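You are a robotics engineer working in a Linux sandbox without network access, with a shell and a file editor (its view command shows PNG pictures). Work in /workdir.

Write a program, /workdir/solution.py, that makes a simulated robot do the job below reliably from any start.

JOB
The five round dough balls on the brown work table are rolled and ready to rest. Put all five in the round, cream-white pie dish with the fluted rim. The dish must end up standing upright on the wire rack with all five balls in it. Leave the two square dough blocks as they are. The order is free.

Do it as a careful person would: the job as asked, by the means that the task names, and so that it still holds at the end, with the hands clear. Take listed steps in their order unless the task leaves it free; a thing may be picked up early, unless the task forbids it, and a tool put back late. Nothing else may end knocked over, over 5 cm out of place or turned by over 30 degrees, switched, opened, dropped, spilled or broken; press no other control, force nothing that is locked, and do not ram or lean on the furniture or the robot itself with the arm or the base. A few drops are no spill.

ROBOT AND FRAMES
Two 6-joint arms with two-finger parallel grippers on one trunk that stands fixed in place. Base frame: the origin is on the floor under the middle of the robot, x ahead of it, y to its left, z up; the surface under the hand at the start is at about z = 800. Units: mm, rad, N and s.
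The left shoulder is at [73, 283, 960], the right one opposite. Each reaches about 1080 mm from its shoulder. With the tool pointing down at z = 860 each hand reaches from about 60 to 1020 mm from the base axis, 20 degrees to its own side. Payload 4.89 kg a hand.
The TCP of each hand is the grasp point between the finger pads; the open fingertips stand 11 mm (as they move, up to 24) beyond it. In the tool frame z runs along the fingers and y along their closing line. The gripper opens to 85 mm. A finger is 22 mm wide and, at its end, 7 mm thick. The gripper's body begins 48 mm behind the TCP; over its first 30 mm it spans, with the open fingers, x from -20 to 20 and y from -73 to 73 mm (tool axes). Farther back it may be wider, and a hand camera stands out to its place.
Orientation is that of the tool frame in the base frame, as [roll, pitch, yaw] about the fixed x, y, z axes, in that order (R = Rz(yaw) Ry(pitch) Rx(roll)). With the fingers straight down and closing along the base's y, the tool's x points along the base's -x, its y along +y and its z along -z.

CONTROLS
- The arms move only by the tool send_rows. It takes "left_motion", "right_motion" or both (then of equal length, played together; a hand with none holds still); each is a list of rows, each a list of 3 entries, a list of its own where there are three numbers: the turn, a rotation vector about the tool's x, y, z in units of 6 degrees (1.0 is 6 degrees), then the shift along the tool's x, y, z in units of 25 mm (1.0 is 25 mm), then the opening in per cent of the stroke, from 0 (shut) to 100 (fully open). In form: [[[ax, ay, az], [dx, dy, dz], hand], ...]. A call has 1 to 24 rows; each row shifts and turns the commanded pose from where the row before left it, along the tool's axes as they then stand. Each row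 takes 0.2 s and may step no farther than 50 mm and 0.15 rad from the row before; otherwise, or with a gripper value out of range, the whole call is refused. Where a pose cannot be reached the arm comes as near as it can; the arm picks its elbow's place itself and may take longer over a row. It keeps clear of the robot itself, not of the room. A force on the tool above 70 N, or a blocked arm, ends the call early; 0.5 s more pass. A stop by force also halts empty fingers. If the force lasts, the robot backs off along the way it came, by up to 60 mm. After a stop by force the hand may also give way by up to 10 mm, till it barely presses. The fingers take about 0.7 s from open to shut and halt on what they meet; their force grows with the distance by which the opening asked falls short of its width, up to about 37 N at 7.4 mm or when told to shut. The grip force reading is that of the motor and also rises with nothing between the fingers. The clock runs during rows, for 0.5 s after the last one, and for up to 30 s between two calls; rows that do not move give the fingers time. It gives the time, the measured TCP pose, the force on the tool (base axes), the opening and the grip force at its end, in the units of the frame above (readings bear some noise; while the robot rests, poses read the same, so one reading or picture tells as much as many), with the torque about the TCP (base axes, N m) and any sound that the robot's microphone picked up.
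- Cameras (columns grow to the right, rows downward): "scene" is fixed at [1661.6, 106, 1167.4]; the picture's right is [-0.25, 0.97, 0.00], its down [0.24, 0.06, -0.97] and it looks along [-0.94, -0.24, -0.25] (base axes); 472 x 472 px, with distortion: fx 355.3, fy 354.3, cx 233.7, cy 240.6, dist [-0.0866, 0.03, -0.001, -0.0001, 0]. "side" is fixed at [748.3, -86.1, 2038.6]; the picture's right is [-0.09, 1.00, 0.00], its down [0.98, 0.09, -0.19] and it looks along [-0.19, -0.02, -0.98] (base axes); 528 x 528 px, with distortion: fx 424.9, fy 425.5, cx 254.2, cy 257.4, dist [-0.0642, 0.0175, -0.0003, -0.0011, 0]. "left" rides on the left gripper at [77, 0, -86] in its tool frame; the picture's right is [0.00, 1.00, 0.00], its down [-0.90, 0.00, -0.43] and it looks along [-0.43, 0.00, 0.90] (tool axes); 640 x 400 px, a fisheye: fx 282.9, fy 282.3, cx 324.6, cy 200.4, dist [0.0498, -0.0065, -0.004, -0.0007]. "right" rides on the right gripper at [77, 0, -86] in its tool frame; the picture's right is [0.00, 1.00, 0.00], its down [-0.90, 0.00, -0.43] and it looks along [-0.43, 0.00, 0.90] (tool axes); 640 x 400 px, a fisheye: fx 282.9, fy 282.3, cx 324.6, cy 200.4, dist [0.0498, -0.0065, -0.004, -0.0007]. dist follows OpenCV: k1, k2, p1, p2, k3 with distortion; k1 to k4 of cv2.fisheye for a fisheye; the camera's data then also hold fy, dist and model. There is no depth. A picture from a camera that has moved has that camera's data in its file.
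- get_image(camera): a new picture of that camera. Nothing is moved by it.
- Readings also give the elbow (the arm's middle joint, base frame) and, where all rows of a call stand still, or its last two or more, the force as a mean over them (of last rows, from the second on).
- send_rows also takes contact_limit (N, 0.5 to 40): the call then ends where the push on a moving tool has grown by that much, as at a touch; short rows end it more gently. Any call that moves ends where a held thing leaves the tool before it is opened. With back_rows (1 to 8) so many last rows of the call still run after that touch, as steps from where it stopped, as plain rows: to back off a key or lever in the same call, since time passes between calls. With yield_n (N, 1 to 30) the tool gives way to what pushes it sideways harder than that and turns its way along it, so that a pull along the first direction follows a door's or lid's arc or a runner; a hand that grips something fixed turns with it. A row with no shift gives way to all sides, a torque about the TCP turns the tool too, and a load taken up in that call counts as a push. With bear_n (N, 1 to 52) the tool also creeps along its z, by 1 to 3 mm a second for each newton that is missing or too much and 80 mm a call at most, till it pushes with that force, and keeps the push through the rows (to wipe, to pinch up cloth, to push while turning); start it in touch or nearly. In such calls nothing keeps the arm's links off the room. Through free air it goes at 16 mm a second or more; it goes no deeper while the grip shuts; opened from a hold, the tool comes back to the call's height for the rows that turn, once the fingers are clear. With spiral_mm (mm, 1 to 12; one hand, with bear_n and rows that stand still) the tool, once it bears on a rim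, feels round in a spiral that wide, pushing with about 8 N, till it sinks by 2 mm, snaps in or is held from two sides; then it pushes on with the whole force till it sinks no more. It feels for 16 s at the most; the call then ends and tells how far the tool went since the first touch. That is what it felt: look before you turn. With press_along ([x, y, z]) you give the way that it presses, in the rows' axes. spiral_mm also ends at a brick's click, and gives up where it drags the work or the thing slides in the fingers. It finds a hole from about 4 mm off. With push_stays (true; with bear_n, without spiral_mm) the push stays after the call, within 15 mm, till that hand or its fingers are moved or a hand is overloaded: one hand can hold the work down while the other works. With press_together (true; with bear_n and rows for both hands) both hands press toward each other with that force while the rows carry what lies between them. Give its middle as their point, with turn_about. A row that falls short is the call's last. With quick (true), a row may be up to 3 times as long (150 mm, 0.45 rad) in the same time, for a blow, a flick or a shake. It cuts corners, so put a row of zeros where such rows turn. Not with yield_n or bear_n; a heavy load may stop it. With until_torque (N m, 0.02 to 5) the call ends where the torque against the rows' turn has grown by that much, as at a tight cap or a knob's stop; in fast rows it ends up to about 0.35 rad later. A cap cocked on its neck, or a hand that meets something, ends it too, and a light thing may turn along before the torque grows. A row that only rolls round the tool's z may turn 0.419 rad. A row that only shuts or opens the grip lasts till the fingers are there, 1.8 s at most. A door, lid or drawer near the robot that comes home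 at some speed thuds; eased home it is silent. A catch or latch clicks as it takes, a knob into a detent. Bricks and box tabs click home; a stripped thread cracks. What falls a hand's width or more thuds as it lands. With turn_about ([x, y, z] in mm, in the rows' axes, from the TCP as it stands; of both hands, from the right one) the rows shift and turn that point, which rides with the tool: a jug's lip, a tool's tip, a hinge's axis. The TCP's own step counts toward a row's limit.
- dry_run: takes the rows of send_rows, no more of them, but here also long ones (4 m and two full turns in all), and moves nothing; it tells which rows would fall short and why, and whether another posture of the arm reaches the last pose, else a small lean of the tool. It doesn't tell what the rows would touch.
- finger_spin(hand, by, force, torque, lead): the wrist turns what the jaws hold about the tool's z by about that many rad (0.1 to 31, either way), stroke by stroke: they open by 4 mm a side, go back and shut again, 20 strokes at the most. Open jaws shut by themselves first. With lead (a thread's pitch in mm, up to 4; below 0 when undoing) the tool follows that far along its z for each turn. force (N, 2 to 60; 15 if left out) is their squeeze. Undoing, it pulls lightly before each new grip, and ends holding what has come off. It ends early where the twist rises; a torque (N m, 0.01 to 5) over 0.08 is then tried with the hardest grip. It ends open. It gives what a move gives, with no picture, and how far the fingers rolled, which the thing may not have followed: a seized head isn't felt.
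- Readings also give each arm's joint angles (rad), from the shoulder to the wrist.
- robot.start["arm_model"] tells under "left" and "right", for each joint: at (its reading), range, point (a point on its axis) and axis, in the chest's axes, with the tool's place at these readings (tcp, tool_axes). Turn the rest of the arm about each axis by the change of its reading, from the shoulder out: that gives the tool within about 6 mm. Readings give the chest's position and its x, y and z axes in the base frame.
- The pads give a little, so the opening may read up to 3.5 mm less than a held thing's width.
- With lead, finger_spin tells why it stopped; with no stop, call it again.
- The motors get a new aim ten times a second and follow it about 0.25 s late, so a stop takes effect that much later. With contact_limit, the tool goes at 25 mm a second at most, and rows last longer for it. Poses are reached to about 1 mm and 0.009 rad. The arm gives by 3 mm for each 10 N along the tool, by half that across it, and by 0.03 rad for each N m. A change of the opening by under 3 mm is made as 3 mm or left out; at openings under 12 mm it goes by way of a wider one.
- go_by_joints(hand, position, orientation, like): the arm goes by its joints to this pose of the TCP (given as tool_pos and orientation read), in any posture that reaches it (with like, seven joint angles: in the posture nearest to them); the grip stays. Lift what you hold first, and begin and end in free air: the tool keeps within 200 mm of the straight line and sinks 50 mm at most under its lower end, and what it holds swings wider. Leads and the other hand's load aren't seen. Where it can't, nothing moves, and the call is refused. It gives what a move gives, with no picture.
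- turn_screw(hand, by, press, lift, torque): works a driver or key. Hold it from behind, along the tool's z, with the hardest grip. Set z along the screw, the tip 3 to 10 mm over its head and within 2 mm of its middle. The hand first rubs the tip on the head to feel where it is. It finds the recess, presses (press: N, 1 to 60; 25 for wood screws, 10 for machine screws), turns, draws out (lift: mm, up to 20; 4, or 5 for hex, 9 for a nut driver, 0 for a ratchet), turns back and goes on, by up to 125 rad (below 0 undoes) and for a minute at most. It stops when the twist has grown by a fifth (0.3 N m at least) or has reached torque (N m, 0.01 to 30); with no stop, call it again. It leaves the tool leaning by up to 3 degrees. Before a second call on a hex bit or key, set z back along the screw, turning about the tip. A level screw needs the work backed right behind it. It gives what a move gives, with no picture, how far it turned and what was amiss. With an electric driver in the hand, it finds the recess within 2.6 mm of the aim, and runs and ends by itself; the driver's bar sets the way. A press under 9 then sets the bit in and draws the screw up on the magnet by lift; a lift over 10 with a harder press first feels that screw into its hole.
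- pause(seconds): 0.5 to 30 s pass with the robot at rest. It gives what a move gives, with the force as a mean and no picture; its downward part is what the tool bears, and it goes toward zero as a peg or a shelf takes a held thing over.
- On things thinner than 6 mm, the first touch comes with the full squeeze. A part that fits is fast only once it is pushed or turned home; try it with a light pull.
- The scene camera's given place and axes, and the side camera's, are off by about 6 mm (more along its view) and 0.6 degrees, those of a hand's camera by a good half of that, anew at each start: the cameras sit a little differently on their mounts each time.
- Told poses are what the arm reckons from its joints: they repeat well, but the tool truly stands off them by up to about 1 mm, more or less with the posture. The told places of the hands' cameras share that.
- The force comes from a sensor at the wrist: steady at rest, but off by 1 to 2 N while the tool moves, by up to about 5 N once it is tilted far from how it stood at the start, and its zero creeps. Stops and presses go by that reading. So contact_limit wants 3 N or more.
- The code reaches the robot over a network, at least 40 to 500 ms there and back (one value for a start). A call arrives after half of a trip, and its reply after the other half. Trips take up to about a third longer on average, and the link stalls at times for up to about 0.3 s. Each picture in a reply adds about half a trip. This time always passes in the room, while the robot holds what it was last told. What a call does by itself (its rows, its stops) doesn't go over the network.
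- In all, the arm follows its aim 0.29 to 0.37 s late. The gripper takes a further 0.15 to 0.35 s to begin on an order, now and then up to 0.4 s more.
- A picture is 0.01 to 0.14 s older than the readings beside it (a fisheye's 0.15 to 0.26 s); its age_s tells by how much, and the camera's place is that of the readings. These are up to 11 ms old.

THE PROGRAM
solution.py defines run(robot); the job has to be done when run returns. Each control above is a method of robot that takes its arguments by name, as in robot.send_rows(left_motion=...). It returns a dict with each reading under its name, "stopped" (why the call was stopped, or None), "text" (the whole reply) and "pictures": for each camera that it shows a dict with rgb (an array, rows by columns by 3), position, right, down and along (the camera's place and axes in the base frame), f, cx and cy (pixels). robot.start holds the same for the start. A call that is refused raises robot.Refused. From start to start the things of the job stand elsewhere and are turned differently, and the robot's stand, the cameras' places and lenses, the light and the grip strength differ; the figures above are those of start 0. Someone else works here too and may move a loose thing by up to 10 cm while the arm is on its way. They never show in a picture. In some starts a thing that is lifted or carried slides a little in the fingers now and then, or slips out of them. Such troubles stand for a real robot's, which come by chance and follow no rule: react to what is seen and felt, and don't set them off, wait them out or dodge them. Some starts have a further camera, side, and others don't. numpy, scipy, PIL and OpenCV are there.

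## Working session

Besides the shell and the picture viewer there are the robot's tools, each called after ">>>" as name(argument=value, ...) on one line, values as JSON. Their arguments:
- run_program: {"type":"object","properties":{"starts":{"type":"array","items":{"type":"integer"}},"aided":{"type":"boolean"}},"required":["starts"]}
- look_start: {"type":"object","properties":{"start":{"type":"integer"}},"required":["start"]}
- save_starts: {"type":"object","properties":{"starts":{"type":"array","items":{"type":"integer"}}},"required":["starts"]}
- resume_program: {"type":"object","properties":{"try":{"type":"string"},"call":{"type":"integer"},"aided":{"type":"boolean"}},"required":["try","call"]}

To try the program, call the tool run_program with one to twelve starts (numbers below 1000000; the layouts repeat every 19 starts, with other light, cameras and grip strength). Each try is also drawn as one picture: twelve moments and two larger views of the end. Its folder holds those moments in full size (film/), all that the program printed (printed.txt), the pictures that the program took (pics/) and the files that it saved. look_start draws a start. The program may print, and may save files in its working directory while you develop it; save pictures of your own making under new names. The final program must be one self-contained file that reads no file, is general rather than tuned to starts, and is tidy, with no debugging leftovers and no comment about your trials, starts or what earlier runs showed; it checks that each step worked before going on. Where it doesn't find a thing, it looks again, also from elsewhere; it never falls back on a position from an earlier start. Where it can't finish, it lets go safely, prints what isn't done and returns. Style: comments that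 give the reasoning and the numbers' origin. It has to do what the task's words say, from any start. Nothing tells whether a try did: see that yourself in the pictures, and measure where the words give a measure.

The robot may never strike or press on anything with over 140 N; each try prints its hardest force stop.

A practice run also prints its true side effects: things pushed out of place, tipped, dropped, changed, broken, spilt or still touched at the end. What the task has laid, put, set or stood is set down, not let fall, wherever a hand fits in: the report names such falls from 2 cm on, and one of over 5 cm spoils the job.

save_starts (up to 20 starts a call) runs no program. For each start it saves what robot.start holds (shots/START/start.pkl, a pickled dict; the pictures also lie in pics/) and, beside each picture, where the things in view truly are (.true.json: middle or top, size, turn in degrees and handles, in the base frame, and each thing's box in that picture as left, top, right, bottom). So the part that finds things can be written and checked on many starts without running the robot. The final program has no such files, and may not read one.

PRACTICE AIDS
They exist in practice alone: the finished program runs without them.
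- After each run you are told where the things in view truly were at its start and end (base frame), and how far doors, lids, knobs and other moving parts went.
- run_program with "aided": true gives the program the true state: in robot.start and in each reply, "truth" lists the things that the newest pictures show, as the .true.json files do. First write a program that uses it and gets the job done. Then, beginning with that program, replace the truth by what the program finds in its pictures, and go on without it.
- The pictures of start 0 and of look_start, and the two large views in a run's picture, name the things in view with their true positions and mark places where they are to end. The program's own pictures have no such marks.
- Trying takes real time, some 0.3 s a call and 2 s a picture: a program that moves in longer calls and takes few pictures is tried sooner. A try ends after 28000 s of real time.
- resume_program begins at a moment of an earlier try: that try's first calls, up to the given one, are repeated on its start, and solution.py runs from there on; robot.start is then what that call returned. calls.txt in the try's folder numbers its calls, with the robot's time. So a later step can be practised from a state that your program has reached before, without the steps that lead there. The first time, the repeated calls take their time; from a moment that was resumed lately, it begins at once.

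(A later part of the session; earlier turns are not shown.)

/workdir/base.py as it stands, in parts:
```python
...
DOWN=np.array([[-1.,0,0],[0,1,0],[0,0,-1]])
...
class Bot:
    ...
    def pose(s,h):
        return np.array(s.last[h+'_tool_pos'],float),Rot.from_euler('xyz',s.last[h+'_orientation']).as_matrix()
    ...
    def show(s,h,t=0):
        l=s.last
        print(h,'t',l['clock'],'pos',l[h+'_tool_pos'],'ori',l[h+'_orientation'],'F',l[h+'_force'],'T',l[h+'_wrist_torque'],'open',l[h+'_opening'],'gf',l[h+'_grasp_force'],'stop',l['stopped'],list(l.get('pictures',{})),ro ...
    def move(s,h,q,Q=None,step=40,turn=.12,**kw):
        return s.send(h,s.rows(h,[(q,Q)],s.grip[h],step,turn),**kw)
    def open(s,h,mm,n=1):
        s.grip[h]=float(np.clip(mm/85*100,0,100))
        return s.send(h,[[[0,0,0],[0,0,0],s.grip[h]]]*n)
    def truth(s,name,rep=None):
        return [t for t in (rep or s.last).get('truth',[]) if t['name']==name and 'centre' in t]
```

>>> run_program(starts=[0], aided=true)

```text
start 0: the program ran to its end; ended at 28 s after 20 calls; force stops 0; side effects: none; picture: runs/002_start0/film.png
truly, at the start (base frame, mm): dough ball middle [603.0, -45.0, 820.0]; pie dish top [377.0, -13.0, 807.0], turned -72.0 degrees; dough ball middle [597.0, 33.0, 820.0]; dough ball middle [616.0, 165.0, 818.0]; dough ball middle [577.0, 279.0, 819.0]; dough ball middle [413.0, 254.0, 819.0]; pie dish middle [377.0, -13.0, 822.0], turned -72.0 degrees; rack top [877.0, -204.0, 818.0], turned 148.0 degrees; clear bottle middle [710.0, 570.0, 1164.0], turned -90.0 degrees; dough block middle [472.0, -269.0, 811.0]; dough block middle [418.0, -272.0, 811.0]; baking powder bottle middle [835.0, 575.0, 1169.0], turned 0.0 degrees; steel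 dough pan middle [490.0, 735.0, 1085.0], turned -88.0 degrees; cooling rack middle [877.0, -204.0, 809.0], turned 148.0 degrees
truly, at the end (base frame, mm): dough ball middle [603.0, -45.0, 820.0]; pie dish top [377.0, -13.0, 807.0], turned -72.0 degrees; dough ball middle [597.0, 33.0, 820.0]; dough ball middle [615.0, 165.0, 818.0]; dough ball middle [577.0, 279.0, 819.0]; dough ball middle [413.0, 254.0, 819.0]; pie dish middle [377.0, -13.0, 822.0], turned -72.0 degrees; rack top [877.0, -204.0, 818.0], turned 148.0 degrees; dough block middle [418.0, -272.0, 811.0]; dough block middle [472.0, -269.0, 811.0]; clear bottle middle [710.0, 570.0, 1164.0], turned -90.0 degrees; white thread middle [686.0, 58.0, 801.0]; baking powder bottle middle [835.0, 575.0, 1169.0], turned 0.0 degrees
, 'left_force', 'left_wrist_torque', 'left_opening', 'left_grasp_force', 'left_joint angles', 'left_elbow', 'right_tool_pos', 'right_orientation', 'right_force', 'right_wrist_torque', 'right_opening', 'right_grasp_force', 'right_joint angles', 'right_elbow', "left joints allow a turn about the tool's z of", 'chest position', 'chest axes', 'truth', 'pictures'])
left t 4.0 pos [616.5, 165.1, 822.2] ori [-3.14, 0.0, 3.141] F [0.0, -0.4, 0.2] T [0.08, 0.01, 0.0] open 85.1 gf 0.1 stop None [] 2.13
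left t 5.5 pos [616.4, 165.1, 822.0] ori [-3.14, 0.0, 3.141] F [0.0, -0.2, 0.3] T [0.05, 0.01, 0.01] open 70.4 gf 0.1 stop None [] 1.55
left t 7.1 pos [616.4, 165.1, 822.1] ori [-3.14, 0.0, 3.141] F [0.2, -0.1, 0.3] T [0.03, 0.03, 0.01] open 60.5 gf 0.0 stop None [] 2.52
left t 8.6 pos [616.4, 165.1, 822.1] ori [-3.14, 0.0, 3.141] F [0.0, -0.1, 0.5] T [0.04, 0.0, 0.01] open 56.3 gf 0.1 stop None [] 1.91
left t 10.4 pos [616.4, 165.1, 822.1] ori [-3.14, 0.0, 3.141] F [-0.2, -0.3, 0.4] T [0.06, -0.02, 0.02] open 53.2 gf 0.1 stop None [] 1.78
left t 11.6 pos [616.4, 165.1, 822.1] ori [-3.14, 0.0, 3.141] F [-0.1, -0.4, 0.6] T [0.05, -0.01, 0.02] open 50.4 gf 0.3 stop None [] 2.15
left t 12.7 pos [616.4, 165.1, 822.1] ori [-3.14, 0.0, 3.141] F [0.0, -0.5, 0.3] T [0.05, 0.01, 0.01] open 47.3 gf 0.1 stop None [] 3.43
left t 14.2 pos [616.4, 165.1, 822.2] ori [-3.14, 0.0, 3.141] F [0.1, -0.2, 0.6] T [0.02, 0.02, 0.01] open 43.6 gf 0.5 stop None [] 3.51
left t 15.6 pos [615.6, 165.3, 857.8] ori [-3.14, 0.0, 3.141] F [0.1, -0.1, -0.5] T [0.03, 0.03, -0.01] open 43.6 gf 0.5 stop None [] 3.06
left t 17.1 pos [615.7, 165.3, 857.6] ori [-3.14, 0.0, 3.141] F [0.1, -0.1, -1.0] T [0.04, 0.03, -0.01] open 43.6 gf 0.7 stop None [] 0
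left t 18.6 pos [615.9, 164.9, 822.9] ori [-3.14, 0.0, 3.141] F [0.2, -0.8, 1.3] T [0.08, 0.06, 0.02] open 43.6 gf 0.6 stop None [] 3.11
left t 20.3 pos [615.8, 165.0, 822.7] ori [-3.14, 0.0, 3.141] F [0.4, -0.4, 0.6] T [0.07, 0.06, 0.01] open 85.1 gf 0.1 stop None [] 3.23
left t 22.4 pos [615.1, 264.4, 1068.0] ori [-3.138, 0.002, 3.141] F [-0.2, -0.2, -0.2] T [0.08, -0.02, 0.0] open 85.1 gf 0.0 stop None [] 3.68
right t 24.4 pos [377.1, -12.8, 999.6] ori [-3.14, 0.002, 3.14] F [0.4, 0.0, 0.0] T [0.01, 0.06, 0.02] open 85.1 gf 0.1 stop None [] 3.62
right t 28.2 pos [376.8, -190.2, 901.1] ori [-3.14, 0.792, -1.567] F [-1.4, -0.6, 1.4] T [-0.06, -0.14, -0.15] open 85.1 gf 0.1 stop None [] 5.24
taken dict_keys(['stopped', 'text', 'taken', 'truth', 'pictures'])
```

```bash
cd /workdir; ls -R runs/002_start0; cut -c1-900 runs/002_start0/printed.txt | head -30; cat runs/002_start0/calls.txt | cut -c1-200
```

```text
runs/002_start0:
calls.txt
film
film.png
pics
printed.txt
solution.py

runs/002_start0/film:
00_0s.png
01_6s.png
02_6s.png
03_12s.png
04_12s.png
05_17s.png
06_17s.png
07_22s.png
08_22s.png
09_28s.png
10_28s.png
11_28s.png

runs/002_start0/pics:
000_left.json
000_left.png
000_right.json
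000_right.png
000_scene.json
000_scene.png
000_side.json
000_side.png
002_left.json
002_left.png
016_left.json
016_left.png
022_right.json
022_right.png
025_right.json
025_right.png
<class 'list'> [{'name': 'dough ball', 'centre': [603.0, -45.0, 820.0], 'corners': [[624.0, -29.0, 815.0], [591.0, -20.0, 820.0], [578.0, -56.0, 820.0], [614.0, -70.0, 820.0]], 'top_z': 840.0}, {'name': 'pie dish', 'top': [377.0, -13.0, 807.0], 'size': [158.0, 158.0], 'yaw': -72.0}, {'name': 'dough ball', 'centre': [597.0, 33.0, 820.0], 'corners': [[625.0, 29.0, 816.0], [600.0, 60.0, 816.0], [568.0, 30.0, 821.0], [599.0, 5.0, 821.0]], 'top_z': 841.0}, {'name': 'dough ball', 'centre': [616.0, 165.0, 818.0], 'corners': [[642.0, 163.0, 815.0], [629.0, 187.0, 818.0], [591.0, 167.0, 814.0], [614.0, 140.0, 814.0]]
left t 2.2 pos [616.1, 165.1, 938.1] ori [3.14, -0.002, 3.141] F [0.1, -0.3, 0.4] T [0.05, 0.02, -0.03] open 85.1 gf 0.1 stop None [] 3.01
clock: 2.2
left_tool_pos: [616.1, 165.1, 938.1]
left_orientation: [3.14, -0.002, 3.141]
left_force: [0.1, -0.3, 0.4]
left_wrist_torque: [0.05, 0.02, -0.03]
left_opening: 85.1
left_grasp_force: 0.1
left_joint angles: [0.209, 0.354, 0.0, 1.688, 2.04, 1.571, 0.209]
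left_elbow: [202.9, 382.1, 1358.0]
right_tool_pos: [540.5, -148.4, 1104.5]
right_orientation: [3.141, 0.0, 3.14]
right_force: [-0.1, -0.2, -0.4]
right_wrist_torque: [0.03, 0.01, 0.0]
right_opening: 85.1
right_grasp_force: 0.1
right_joint angles: [0.269, 0.106, 0.0, 1.557, 1.663, 1.571, 0.271]
right_elbow: [102.0, -401.1, 1383.0]
left joints allow a turn about the tool's z of: [3.142, -2.793]
chest position: [0.2, -0.2, 959.8]
chest axes: [[1.0, -0.0001, 0.0], [0.0001, 1.0, 0.0001], [0.0, -0.0001, 1.0]]
dict_keys(['stopped', 'text', 'clock', 'left_tool_pos', 'left_orientation', 'left_force', 'left_wrist_torque', 'left_opening', 'left_grasp_force', 'left_joint angles', 'left_elbow', 'right_tool_pos', 'right_orientation', 'right_force', 'right_wrist_torque', 'right_opening', 'right_grasp_force', 'right_joint angles', 'right_elbow', "left joints allow a turn about the tool's z of", 'chest position', 'chest axes', 'truth', 'pictures'])
left t 4.0 pos [616.5, 165.1, 822.2] ori [-3.14, 0.0, 3.141] F [0.0, -0.4, 0.2] T [0.08, 0.01, 0.0] open 85.1 gf 0.1 stop None [] 2.13
left t 5.5 pos [616.4, 165.1, 822.0] ori [-3.14, 0.0, 3.141] F [0.0, -0.2, 0.3] T [0.05, 0.01, 0.01] open 70.4 gf 0.1 stop None [] 1.55
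left t 7.1 pos [616.4, 165.1, 822.1] ori [-3.14, 0.0, 3.141] F [0.2, -0.1, 0.3] T [0.03, 0.03, 0.01] open 60.5 gf 0.0 stop None [] 2.52
left t 8.6 pos [616.4, 165.1, 822.1] ori [-3.14, 0.0, 3.141] F [0.0, -0.1, 0.5] T [0.04, 0.0, 0.01] open 56.3 gf 0.1 stop None [] 1.91
left t 10.4 pos [616.4, 165.1, 822.1] ori [-3.14, 0.0, 3.141] F [-0.2, -0.3, 0.4] T [0.06, -0.02, 0.02] open 53.2 gf 0.1 stop None [] 1.78
left t 11.6 pos [616.4, 165.1, 822.1] ori [-3.14, 0.0, 3.141] F [-0.1, -0.4, 0.6] T [0.05, -0.01, 0.02] open 50.4 gf 0.3 stop None [] 2.15
left t 12.7 pos [616.4, 165.1, 822.1] ori [-3.14, 0.0, 3.141] F [0.0, -0.5, 0.3] T [0.05, 0.01, 0.01] open 47.3 gf 0.1 stop None [] 3.43
1 2.2 s send_rows
2 2.2 s get_image
3 4.0 s send_rows
4 5.5 s send_rows
5 7.1 s send_rows
6 8.6 s send_rows
7 10.4 s send_rows
8 11.6 s send_rows
9 12.7 s send_rows
10 14.2 s send_rows
11 15.6 s send_rows
12 17.1 s pause
13 17.2 s get_image
14 18.6 s send_rows
15 20.3 s send_rows
16 22.4 s send_rows
17 24.4 s send_rows
18 24.5 s get_image
19 28.2 s send_rows
20 28.3 s get_image
```

View /workdir/runs/002_start0/film.png

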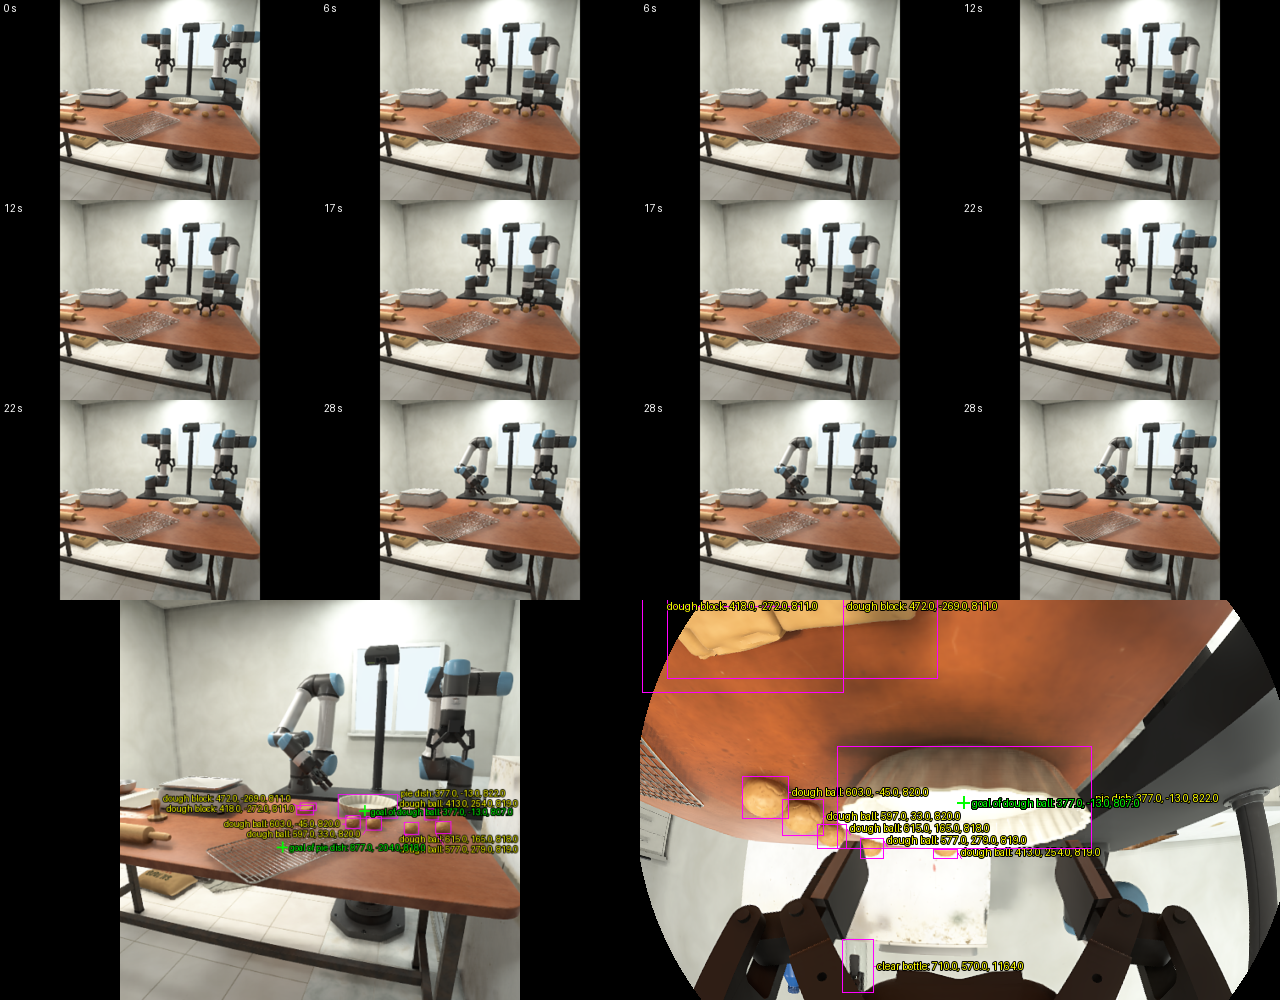

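```bash
cd /workdir; python3 - <<'E'
import cv2,numpy as np
ims=[cv2.imread(f'runs/002_start0/pics/{n}.png') for n in('002_left','016_left','022_right','025_right')]
cv2.imwrite('v/a.png',cv2.resize(np.vstack([np.hstack(ims[:2]),np.hstack(ims[2:])]),None,fx=1.5,fy=1.5,interpolation=cv2.INTER_CUBIC))
E
```

```text
(no output)
```

View /workdir/v/a.png

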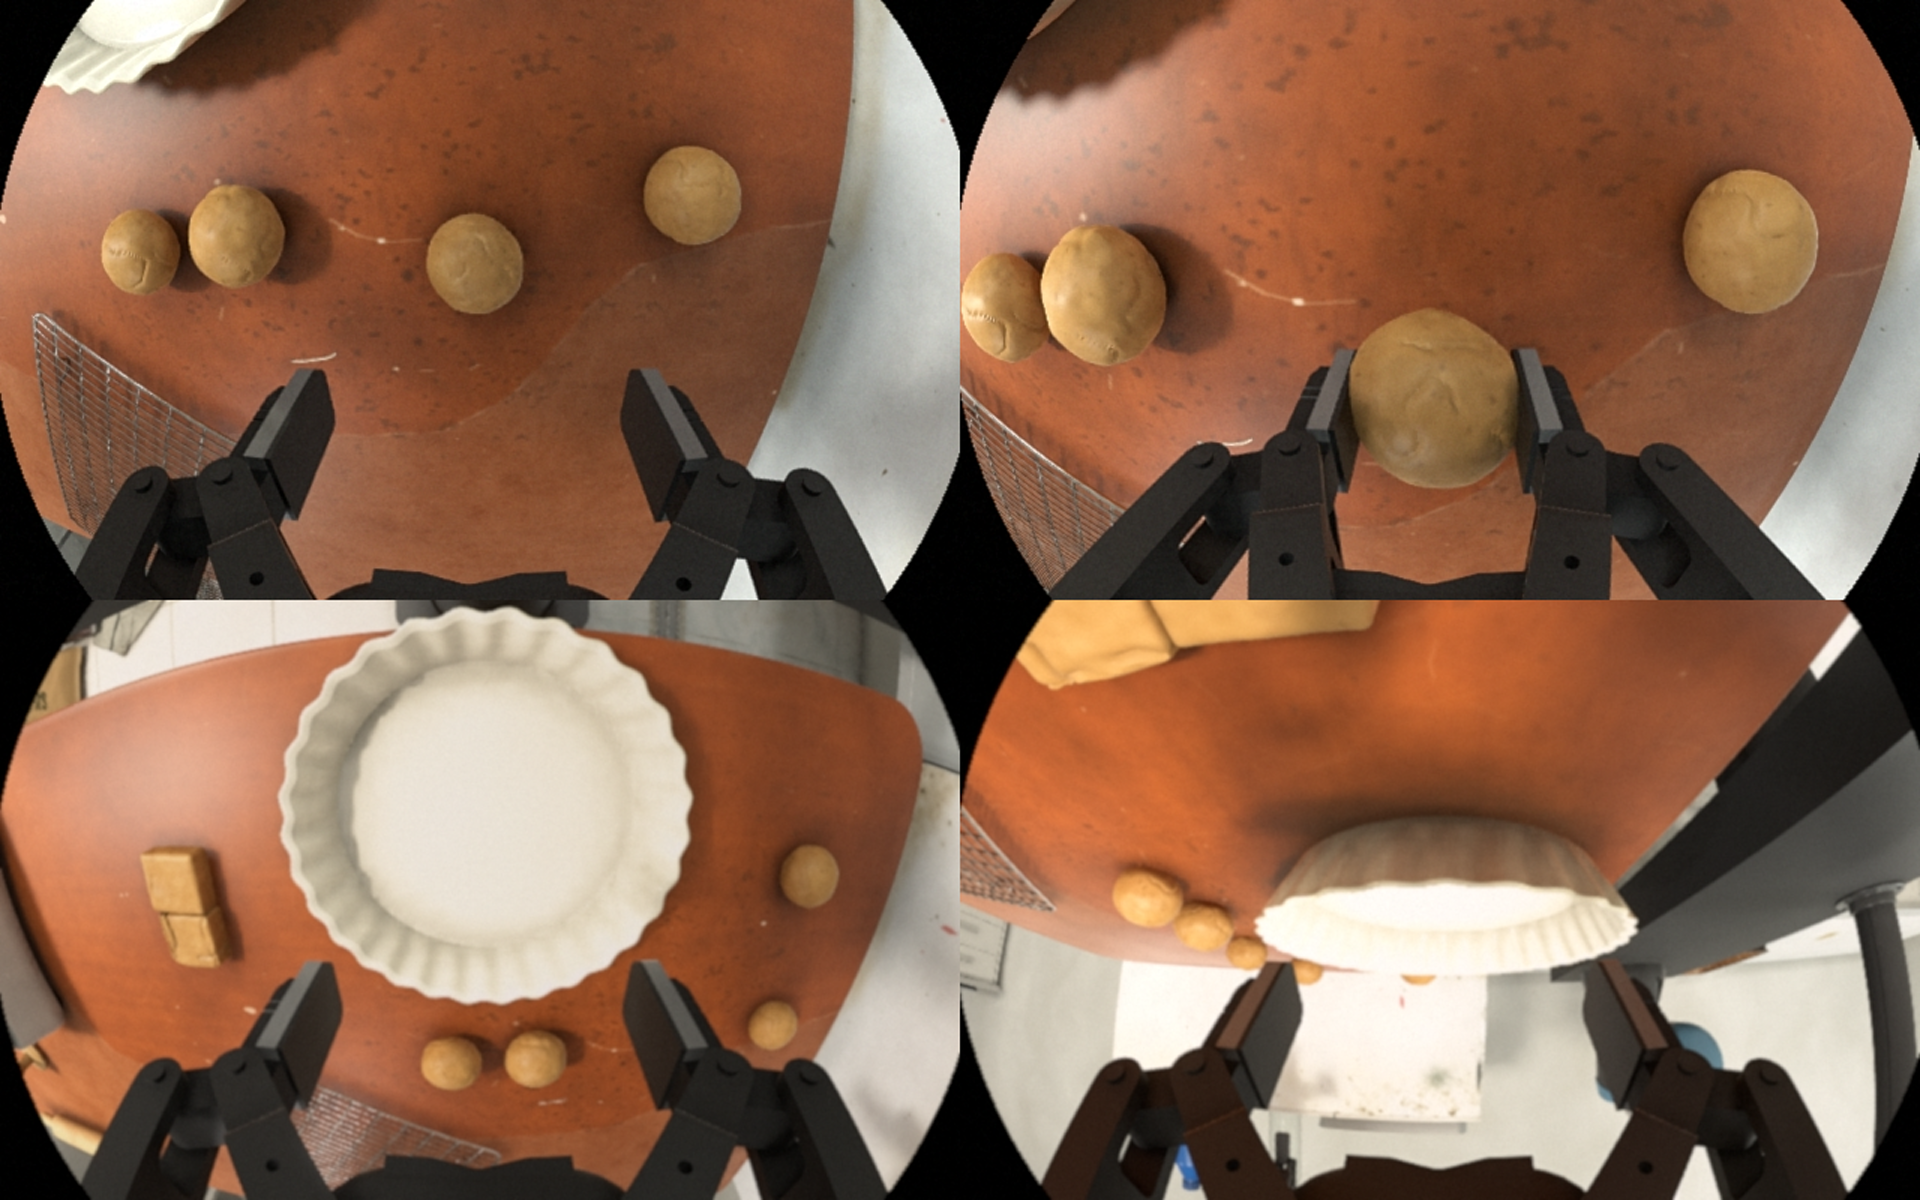

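```bash
cd /workdir; cat > cam.py <<'E'
import numpy as np, cv2, json, pickle
def load(path):
    p=json.load(open(path+'.json'))
    for k in('position','right','down','along','dist'): p[k]=np.array(p[k],float)
    p['rgb']=cv2.imread(path+'.png')[:,:,::-1].copy()
    return p
def project(p,P):
    P=np.asarray(P,float)-p['position']
    x,y,z=P@p['right'],P@p['down'],P@p['along']; k=p['dist']
    if p['model']=='fisheye':
        r=np.hypot(x,y)+1e-9; t=np.arctan2(r,z); t2=t*t
        s=t*(1+t2*(k[0]+t2*(k[1]+t2*(k[2]+t2*k[3]))))/r
        a,b=x*s,y*s
    else:
        a,b=x/z,y/z; r2=a*a+b*b; s=1+r2*(k[0]+r2*(k[1]+r2*k[4]))
        a,b=a*s+2*k[2]*a*b+k[3]*(r2+2*a*a),b*s+k[2]*(r2+2*b*b)+2*k[3]*a*b
    return np.stack([a*p['f']+p['cx'],b*p['fy']+p['cy']],-1)
def top(p,z,x0,x1,y0,y1,res=1.):
    X,Y=np.meshgrid(np.arange(x0,x1,res),np.arange(y0,y1,res),indexing='ij')
    uv=project(p,np.stack([X,Y,np.full_like(X,z)],-1)).astype(np.float32)
    return cv2.remap(p['rgb'],uv[...,0],uv[...,1],cv2.INTER_CUBIC)
E
python3 - <<'E'
import sys; sys.path.insert(0,'/workdir')
from cam import *
p=load('runs/002_start0/pics/025_right'); q=load('runs/002_start0/pics/022_right')
a=np.linspace(0,2*np.pi,90)
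out=[]
for pic,rings in((p,[(126,845),(100,800),(105,800),(95,800)]),(q,[(126,845),(120,845),(95,807),(100,807)])):
    im=cv2.resize(pic['rgb'],None,fx=3,fy=3,interpolation=cv2.INTER_CUBIC)
    for (r,z),col in zip(rings,[(255,0,0),(0,255,0),(0,0,255),(255,0,255)]):
        for u,v in project(pic,np.c_[377+r*np.cos(a),-13+r*np.sin(a),z+0*a]): cv2.circle(im,(int(u*3+1),int(v*3+1)),2,col,-1)
    out.append(im)
cv2.imwrite('v/a.png',np.vstack([out[0][350:850,450:1500],out[1][0:850,450:1500]])[:,:,::-1])
E
```

```text
(no output)
```

View /workdir/v/a.png

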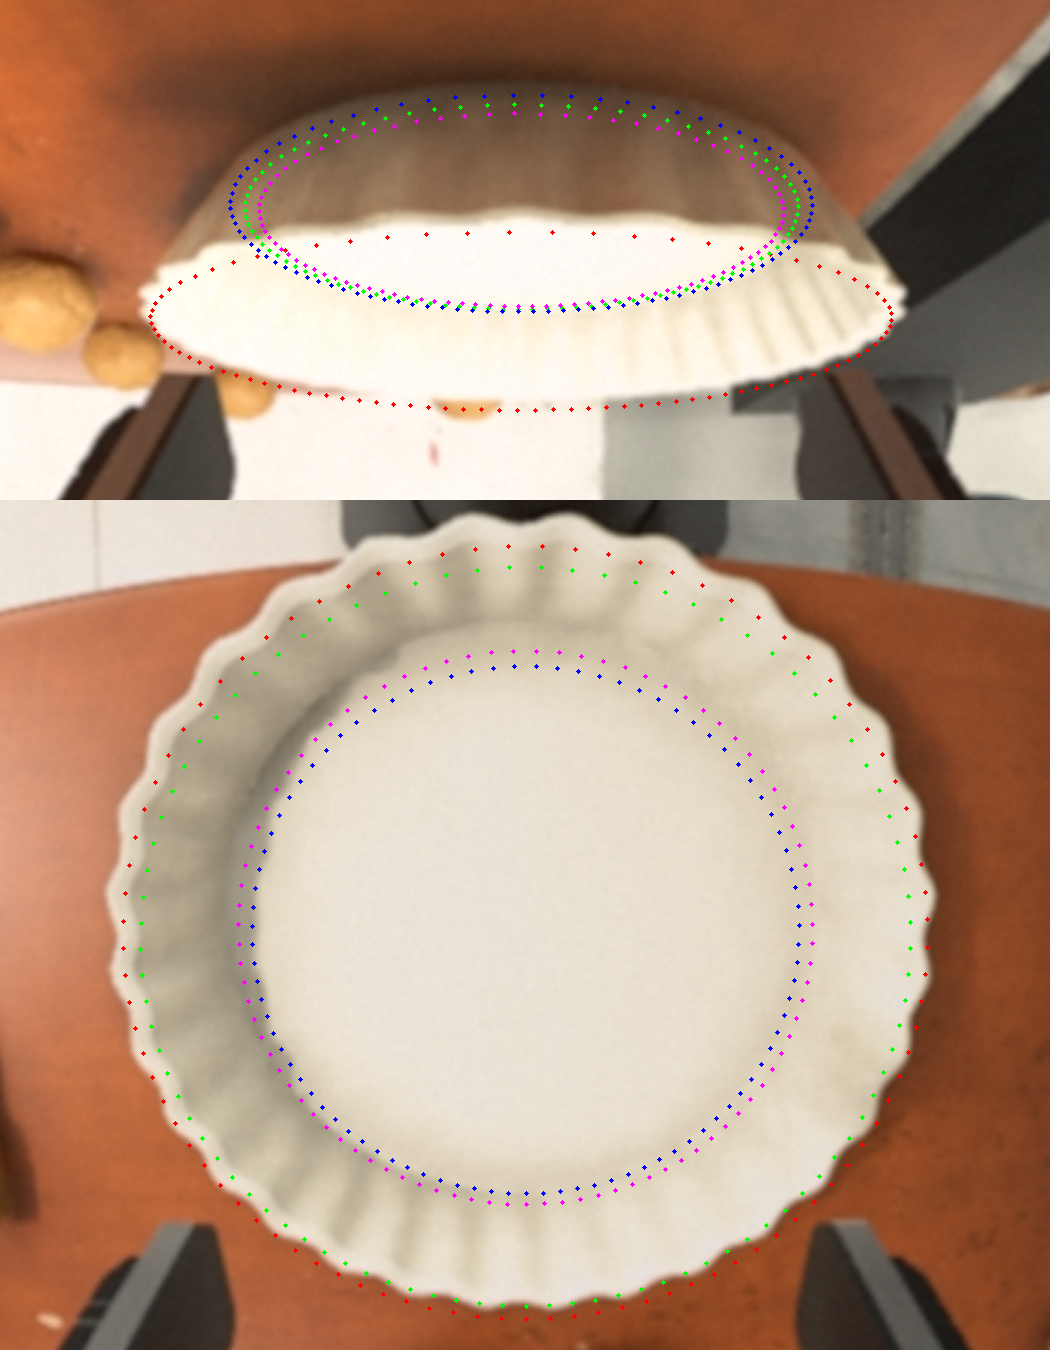

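```bash
cd /workdir; cat > exp1.py <<'E'
def run(robot):
    b=Bot(robot)
    c=np.array([616.,165,818])
    b.move('left',c+[0,0,120],DOWN)
    b.move('left',c+[0,0,6],DOWN,step=25)
    for w in (48,44,40,36,32):
        b.open('left',w,4)
    r=robot.get_image(camera='left'); print(b.truth('dough ball',r))
    b.open('left',85,2)
    b.move('left',c+[0,0,50],DOWN)
    r=robot.get_image(camera='left'); print(b.truth('dough ball',r))
    b.move('left',c+[0,100,250],DOWN)
    d=np.array([377.,-13,845])
    az=np.radians(-125); u=np.array([np.cos(az),np.sin(az),0]); t=np.radians(25)
    z=-u*np.sin(t)-np.array([0,0,np.cos(t)]); y=-u*np.cos(t)+np.array([0,0,np.sin(t)]); R=np.c_[np.cross(y,z),y,z]
    g=d+u*122+z*9
    b.grip['right']=40
    b.move('right',g-z*80,R)
    robot.get_image(camera='right')
    b.move('right',g,R,step=10,contact_limit=8)
    b.last=robot.pause(seconds=1); b.show('right')
    robot.get_image(camera='right')
    b.open('right',0,5)
    r=robot.get_image(camera='right'); print(b.truth('pie dish',r))
    for dz in (5,10,20,40,70):
        b.move('right',g+[0,0,dz],R,step=5)
        b.last=robot.pause(seconds=1); b.show('right')
        r=robot.get_image(camera='scene'); print(b.truth('pie dish',r))
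    robot.get_image(camera='right')
    b.last=robot.pause(seconds=10); b.show('right')
    r=robot.get_image(camera='scene'); print(b.truth('pie dish',r))
    b.move('right',g,R,step=5)
    b.open('right',34,3)
    b.move('right',g-z*80,R,step=20)
E
cat base.py exp1.py > solution.py
```

```text
(no output)
```

>>> run_program(starts=[0], aided=true)

```text
start 0: the program ran to its end; ended at 70 s after 40 calls; force stops 0; side effects: none; picture: runs/003_start0/film.png
truly, at the start (base frame, mm): dough ball middle [603.0, -45.0, 820.0]; pie dish top [377.0, -13.0, 807.0], turned -72.0 degrees; dough ball middle [597.0, 33.0, 820.0]; dough ball middle [616.0, 165.0, 818.0]; dough ball middle [577.0, 279.0, 819.0]; dough ball middle [413.0, 254.0, 819.0]; pie dish middle [377.0, -13.0, 822.0], turned -72.0 degrees; rack top [877.0, -204.0, 818.0], turned 148.0 degrees; clear bottle middle [710.0, 570.0, 1164.0], turned -90.0 degrees; dough block middle [472.0, -269.0, 811.0]; dough block middle [418.0, -272.0, 811.0]; baking powder bottle middle [835.0, 575.0, 1169.0], turned 0.0 degrees; steel dough pan middle [490.0, 735.0, 1085.0], turned -88.0 degrees; cooling rack middle [877.0, -204.0, 809.0], turned 148.0 degrees
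truly, at the end (base frame, mm): dough ball middle [603.0, -45.0, 820.0]; pie dish top [377.0, -12.0, 807.0], turned -72.0 degrees; dough ball middle [597.0, 33.0, 820.0]; dough ball middle [616.0, 166.0, 818.0]; dough ball middle [577.0, 279.0, 819.0]; dough ball middle [413.0, 254.0, 819.0]; pie dish middle [377.0, -12.0, 822.0], turned -72.0 degrees; rack top [877.0, -204.0, 818.0], turned 148.0 degrees; dough block middle [418.0, -272.0, 811.0]; dough block middle [472.0, -269.0, 811.0]; clear bottle middle [710.0, 570.0, 1164.0], turned -90.0 degrees; baking powder bottle middle [835.0, 575.0, 1169.0], turned 0.0 degrees
size': [252.0, 254.0, 45.0], 'yaw': -74.0, 'tilt': 1, 'foot_top_z': [798.0, 851.0]}]
right t 37.6 pos [310.2, -110.9, 846.3] ori [2.721, 0.002, 2.524] F [-0.6, 1.0, -8.8] T [-0.65, 0.32, 0.0] open 5.5 gf 35.6 stop None [] 2.48
right t 39.2 pos [310.1, -110.9, 846.3] ori [2.721, 0.002, 2.524] F [-0.8, 0.9, -8.3] T [-0.63, 0.3, 0.0] open 5.5 gf 36.6 stop None [] 0
[{'name': 'pie dish', 'centre': [382.0, -15.0, 827.0], 'size': [252.0, 254.0, 45.0], 'yaw': -74.0, 'tilt': 3, 'foot_top_z': [796.0, 859.0]}]
right t 41.1 pos [308.5, -110.2, 858.8] ori [2.69, 0.003, 2.527] F [-0.7, 0.2, -10.0] T [-0.96, 0.55, -0.05] open 6.4 gf 35.8 stop None [] 3.78
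right t 42.7 pos [308.5, -110.5, 858.5] ori [2.688, 0.0, 2.527] F [-0.6, 0.7, -10.6] T [-1.03, 0.56, -0.06] open 6.4 gf 36.6 stop None [] 0
[{'name': 'pie dish', 'centre': [377.0, -12.0, 839.0], 'size': [252.0, 254.0, 45.0], 'yaw': -72.0, 'tilt': 3, 'foot_top_z': [808.0, 871.0]}]
right t 45.2 pos [309.5, -109.0, 877.7] ori [2.699, -0.002, 2.528] F [-0.4, 0.2, -10.7] T [-0.97, 0.58, -0.04] open 6.4 gf 36.9 stop None [] 4.88
right t 46.8 pos [309.6, -109.1, 877.6] ori [2.7, -0.002, 2.528] F [-0.5, 0.6, -10.6] T [-1.02, 0.58, -0.06] open 6.4 gf 36.9 stop None [] 0
[{'name': 'pie dish', 'centre': [378.0, -11.0, 857.0], 'size': [252.0, 254.0, 45.0], 'yaw': -72.0, 'tilt': 4, 'foot_top_z': [823.0, 891.0]}]
right t 48.8 pos [309.4, -109.4, 907.0] ori [2.705, 0.004, 2.527] F [-0.5, 0.6, -10.8] T [-1.01, 0.55, -0.07] open 6.4 gf 36.3 stop None [] 3.55
right t 50.4 pos [309.4, -109.4, 906.9] ori [2.705, 0.004, 2.527] F [-0.5, 0.7, -10.6] T [-1.03, 0.58, -0.05] open 6.8 gf 37.1 stop None [] 0
[{'name': 'pie dish', 'centre': [377.0, -12.0, 885.0], 'size': [252.0, 254.0, 45.0], 'yaw': -72.0, 'tilt': 4, 'foot_top_z': [850.0, 921.0]}]
right t 61.1 pos [309.4, -109.4, 906.9] ori [2.705, 0.004, 2.527] F [-0.4, 0.5, -10.7] T [-1.0, 0.57, -0.06] open 6.8 gf 36.4 stop None [] 0
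[{'name': 'pie dish', 'centre': [377.0, -12.0, 885.0], 'size': [252.0, 254.0, 45.0], 'yaw': -72.0, 'tilt': 4, 'foot_top_z': [849.0, 921.0]}]
right t 65.0 pos [307.9, -110.0, 839.1] ori [2.681, -0.002, 2.543] F [-0.9, 1.9, -6.0] T [-0.32, 0.07, 0.2] open 5.5 gf 36.2 stop None [] 6.96
right t 68.3 pos [307.8, -110.6, 838.7] ori [2.707, 0.0, 2.534] F [-0.8, 0.7, 0.0] T [-0.07, -0.14, -0.07] open 34.1 gf 0.2 stop None [] 3.87
right t 69.8 pos [290.0, -136.8, 907.3] ori [2.704, -0.002, 2.536] F [-0.8, 0.6, -0.4] T [-0.04, -0.15, -0.07] open 34.1 gf 0.0 stop None [] 2.54
```

```bash
cd /workdir; cut -c1-1000 runs/003_start0/printed.txt | head -24; ls runs/003_start0/pics; python3 - <<'E'
import cv2,numpy as np,glob
fs=[f for f in sorted(glob.glob('runs/003_start0/pics/*.png')) if '000_' not in f and 'scene' not in f]
ims=[cv2.imread(f) for f in fs]; print(fs)
cv2.imwrite('v/a.png',np.vstack([np.hstack(ims[:3]),np.hstack(ims[3:6])]))
E
```

```text
left t 2.1 pos [615.7, 164.9, 938.3] ori [3.14, -0.002, 3.141] F [0.1, -0.1, 0.3] T [0.04, 0.02, -0.01] open 85.1 gf 0.1 stop None [] 3.13
left t 3.9 pos [616.8, 165.2, 823.5] ori [-3.14, 0.0, 3.141] F [0.3, -0.3, 0.3] T [0.07, 0.05, 0.02] open 85.1 gf 0.0 stop None [] 3.24
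left t 6.0 pos [616.7, 165.2, 823.4] ori [-3.14, 0.0, 3.141] F [0.1, -0.8, 0.5] T [0.1, 0.02, 0.01] open 48.4 gf 0.2 stop None [] 7.1
left t 12.4 pos [616.7, 165.1, 823.4] ori [-3.14, 0.0, 3.141] F [0.1, -0.5, 0.5] T [0.07, 0.01, 0.01] open 44.4 gf 0.7 stop None [] 15.07
left t 14.3 pos [616.7, 165.1, 823.5] ori [-3.14, 0.0, 3.141] F [0.4, -0.3, 0.8] T [0.05, 0.06, 0.01] open 39.6 gf 0.7 stop None [] 6.27
left t 16.0 pos [616.7, 165.1, 823.7] ori [-3.14, 0.0, 3.141] F [0.1, -0.4, 0.7] T [0.05, 0.03, 0.01] open 35.2 gf 1.5 stop None [] 4.63
left t 17.8 pos [616.7, 165.1, 823.8] ori [-3.14, 0.0, 3.141] F [0.1, -0.2, 1.0] T [0.04, 0.03, 0.02] open 31.7 gf 2.2 stop None [] 5.07
[{'name': 'dough ball', 'centre': [603.0, -45.0, 820.0], 'corners': [[624.0, -29.0, 815.0], [591.0, -20.0, 820.0], [578.0, -56.0, 820.0], [614.0, -70.0, 820.0]], 'top_z': 840.0}, {'name': 'dough ball', 'centre': [597.0, 33.0, 820.0], 'corners': [[625.0, 29.0, 816.0], [600.0, 60.0, 816.0], [568.0, 30.0, 821.0], [599.0, 5.0, 821.0]], 'top_z': 841.0}, {'name': 'dough ball', 'centre': [616.0, 166.0, 819.0], 'corners': [[642.0, 154.0, 818.0], [638.0, 180.0, 813.0], [592.0, 178.0, 820.0], [596.0, 150.0, 814.0]], 'top_z': 840.0}, {'name': 'dough ball', 'centre': [577.0, 279.0, 819.0], 'corners': [[593.0, 258.0, 814.0], [589.0, 302.0, 815.0], [555.0, 290.0, 815.0], [557.0, 261.0, 815.0]], 'top_z': 838.0}, {'name': 'dough ball', 'centre': [413.0, 254.0, 819.0], 'corners': [[436.0, 243.0, 814.0], [425.0, 278.0, 814.0], [389.0, 261.0, 819.0], [406.0, 229.0, 819.0]], 'top_z': 838.0}]
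left t 19.8 pos [616.7, 165.1, 823.9] ori [-3.14, 0.0, 3.141] F [0.3, -0.3, 0.2] T [0.07, 0.05, 0.01] open 85.1 gf 0.1 stop None [] 3.47
left t 20.9 pos [615.5, 164.6, 867.7] ori [-3.14, 0.001, 3.141] F [-0.1, 0.1, 0.2] T [0.02, -0.01, 0.0] open 85.1 gf 0.2 stop None [] 1.55
[{'name': 'dough ball', 'centre': [603.0, -45.0, 820.0], 'corners': [[624.0, -29.0, 815.0], [591.0, -20.0, 820.0], [578.0, -56.0, 820.0], [614.0, -70.0, 820.0]], 'top_z': 840.0}, {'name': 'dough ball', 'centre': [597.0, 33.0, 820.0], 'corners': [[625.0, 29.0, 816.0], [600.0, 60.0, 816.0], [568.0, 30.0, 821.0], [599.0, 5.0, 821.0]], 'top_z': 841.0}, {'name': 'dough ball', 'centre': [616.0, 166.0, 818.0], 'corners': [[642.0, 154.0, 818.0], [638.0, 180.0, 813.0], [593.0, 178.0, 820.0], [596.0, 150.0, 814.0]], 'top_z': 839.0}, {'name': 'dough ball', 'centre': [577.0, 279.0, 819.0], 'corners': [[593.0, 258.0, 814.0], [589.0, 302.0, 815.0], [555.0, 290.0, 815.0], [557.0, 261.0, 815.0]], 'top_z': 838.0}, {'name': 'dough ball', 'centre': [413.0, 254.0, 819.0], 'corners': [[436.0, 243.0, 814.0], [425.0, 278.0, 814.0], [389.0, 261.0, 819.0], [406.0, 229.0, 819.0]], 'top_z': 838.0}]
left t 23.0 pos [615.6, 264.8, 1068.7] ori [-3.138, 0.002, -3.141] F [-0.1, -0.2, 0.0] T [0.03, -0.02, -0.02] open 85.1 gf 0.0 stop None [] 2.21
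right t 25.3 pos [290.0, -137.9, 909.4] ori [2.702, 0.002, 2.529] F [-0.5, 0.5, 0.3] T [-0.08, -0.08, -0.04] open 33.7 gf 0.1 stop None [] 3.49
right t 29.4 pos [308.3, -109.8, 836.1] ori [2.705, 0.002, 2.531] F [-0.9, 0.4, 0.4] T [-0.05, -0.12, -0.07] open 33.7 gf 0.1 stop None [] 5.47
right t 30.9 pos [308.3, -109.8, 836.2] ori [2.704, 0.0, 2.531] F [-0.9, 0.2, 0.2] T [-0.03, -0.13, -0.06] open 33.7 gf 0.1 stop None [] 0
right t 33.5 pos [308.0, -109.7, 835.8] ori [2.709, 0.0, 2.541] F [-1.5, 1.8, 0.5] T [-0.13, -0.2, 0.28] open 5.5 gf 35.7 stop None [] 4.17
[{'name': 'pie dish', 'centre': [377.0, -13.0, 823.0], 'size': [252.0, 254.0, 45.0], 'yaw': -73.0, 'tilt': 0, 'foot_top_z': [800.0, 845.0]}]
right t 34.8 pos [309.4, -109.2, 840.5] ori [2.71, -0.002, 2.534] F [-2.1, 1.2, -6.2] T [-0.22, 0.05, 0.3] open 5.5 gf 36.1 stop None [] 2.8
right t 36.3 pos [309.4, -109.2, 840.5] ori [2.709, -0.004, 2.534] F [-2.1, 1.3, -6.1] T [-0.22, 0.06, 0.32] open 5.3 gf 36.3 stop None [] 0
[{'name': 'pie dish', 'centre': [381.0, -13.0, 825.0], 'size': [252.0, 254.0, 45.0], 'yaw': -74.0, 'tilt': 1, 'foot_top_z': [798.0, 851.0]}]
right t 37.6 pos [310.2, -110.9, 846.3] ori [2.721, 0.002, 2.524] F [-0.6, 1.0, -8.8] T [-0.65, 0.32, 0.0] open 5.5 gf 35.6 stop None [] 2.48
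right t 39.2 pos [310.1, -110.9, 846.3] ori [2.721, 0.002, 2.524] F [-0.8, 0.9, -8.3] T [-0.63, 0.3, 0.0] open 5.5 gf 36.6 stop None [] 0
[{'name': 'pie dish', 'centre': [382.0, -15.0, 827.0], 'size': [252.0, 254.0, 45.0], 'yaw': -74.0, 'tilt': 3, 'foot_top_z': [796.0, 859.0]}]
right t 41.1 pos [308.5, -110.2, 858.8] ori [2.69, 0.003, 2.527] F [-0.7, 0.2, -10.0] T [-0.96, 0.55, -0.05] open 6.4 gf 35.8 stop None [] 3.78
000_left.json
000_left.png
000_right.json
000_right.png
000_scene.json
000_scene.png
000_side.json
000_side.png
011_left.json
011_left.png
014_left.json
014_left.png
018_right.json
018_right.png
022_right.json
022_right.png
024_right.json
024_right.png
028_scene.json
028_scene.png
031_scene.json
031_scene.png
034_scene.json
034_scene.png
037_scene.json
037_scene.png
040_scene.json
040_scene.png
041_right.json
041_right.png
044_scene.json
044_scene.png
['runs/003_start0/pics/011_left.png', 'runs/003_start0/pics/014_left.png', 'runs/003_start0/pics/018_right.png', 'runs/003_start0/pics/022_right.png', 'runs/003_start0/pics/024_right.png', 'runs/003_start0/pics/041_right.png']
```

View /workdir/v/a.png

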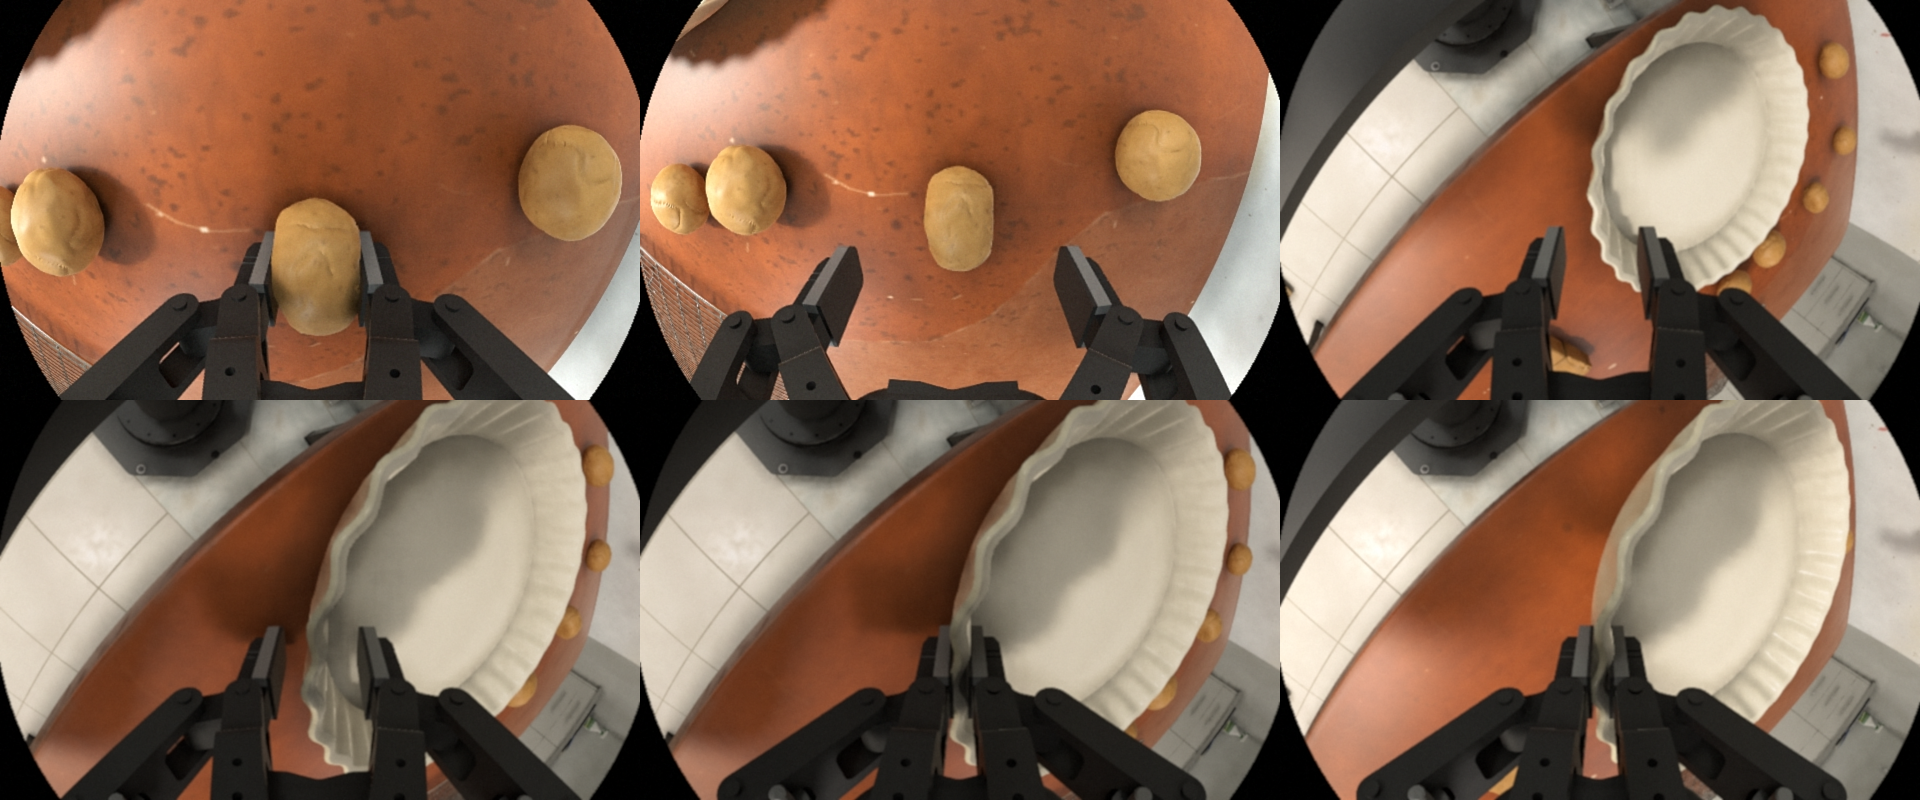

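```bash
cd /workdir; cat > exp1.py <<'E'
def run(robot):
    b=Bot(robot); b.show=lambda *a:None
    def dish():
        r=robot.get_image(camera='scene'); t=b.truth('pie dish',r)
        return t[0] if t else None
    t0=b.truth('pie dish',robot.start)[0]
    for depth,tl in ((13,25),(6,25),(13,30)):
        d=np.array(t0['centre']); d[2]=845
        az=np.arctan2(-420-d[1],60-d[0]); u=np.array([np.cos(az),np.sin(az),0]); t=np.radians(tl)
        z=-u*np.sin(t)-np.array([0,0,np.cos(t)]); y=-u*np.cos(t)+np.array([0,0,np.sin(t)]); R=np.c_[np.cross(y,z),y,z]
        g=d+u*123+z*depth
        b.grip['right']=32
        b.move('right',g-z*50,R)
        t1=dish()
        if t1 and np.linalg.norm(np.array(t1['centre'])-t0['centre'])>3:
            print('moved',t0['centre'],t1['centre']); t0=t1; continue
        l=b.move('right',g,R,step=10,contact_limit=8); s1=l['stopped']
        l=b.open('right',0,5); o0=l['right_opening']; f0=l['right_force']
        l=b.move('right',g+[0,0,30],R,step=5); s2=l['stopped']
        l=b.last=robot.pause(seconds=2); t1=dish()
        print(depth,tl,'stop',s1,s2,'F0',f0,'open',o0,l['right_opening'],'gf',l['right_grasp_force'],'F',l['right_force'][2],'T',round(np.linalg.norm(l['right_wrist_torque']),2),'sag',round(np.degrees(Rot.from_matrix(R.T@b.pose('right')[1]).magnitude()),1),t1 and (t1['tilt'],t1['foot_top_z']))
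        b.move('right',g+[0,0,-2],R,step=5)
        b.open('right',27,3)
        b.move('right',g-z*50,R,step=20)
        t0=dish() or t0
E
cat base.py exp1.py > solution.py
```

```text
(no output)
```

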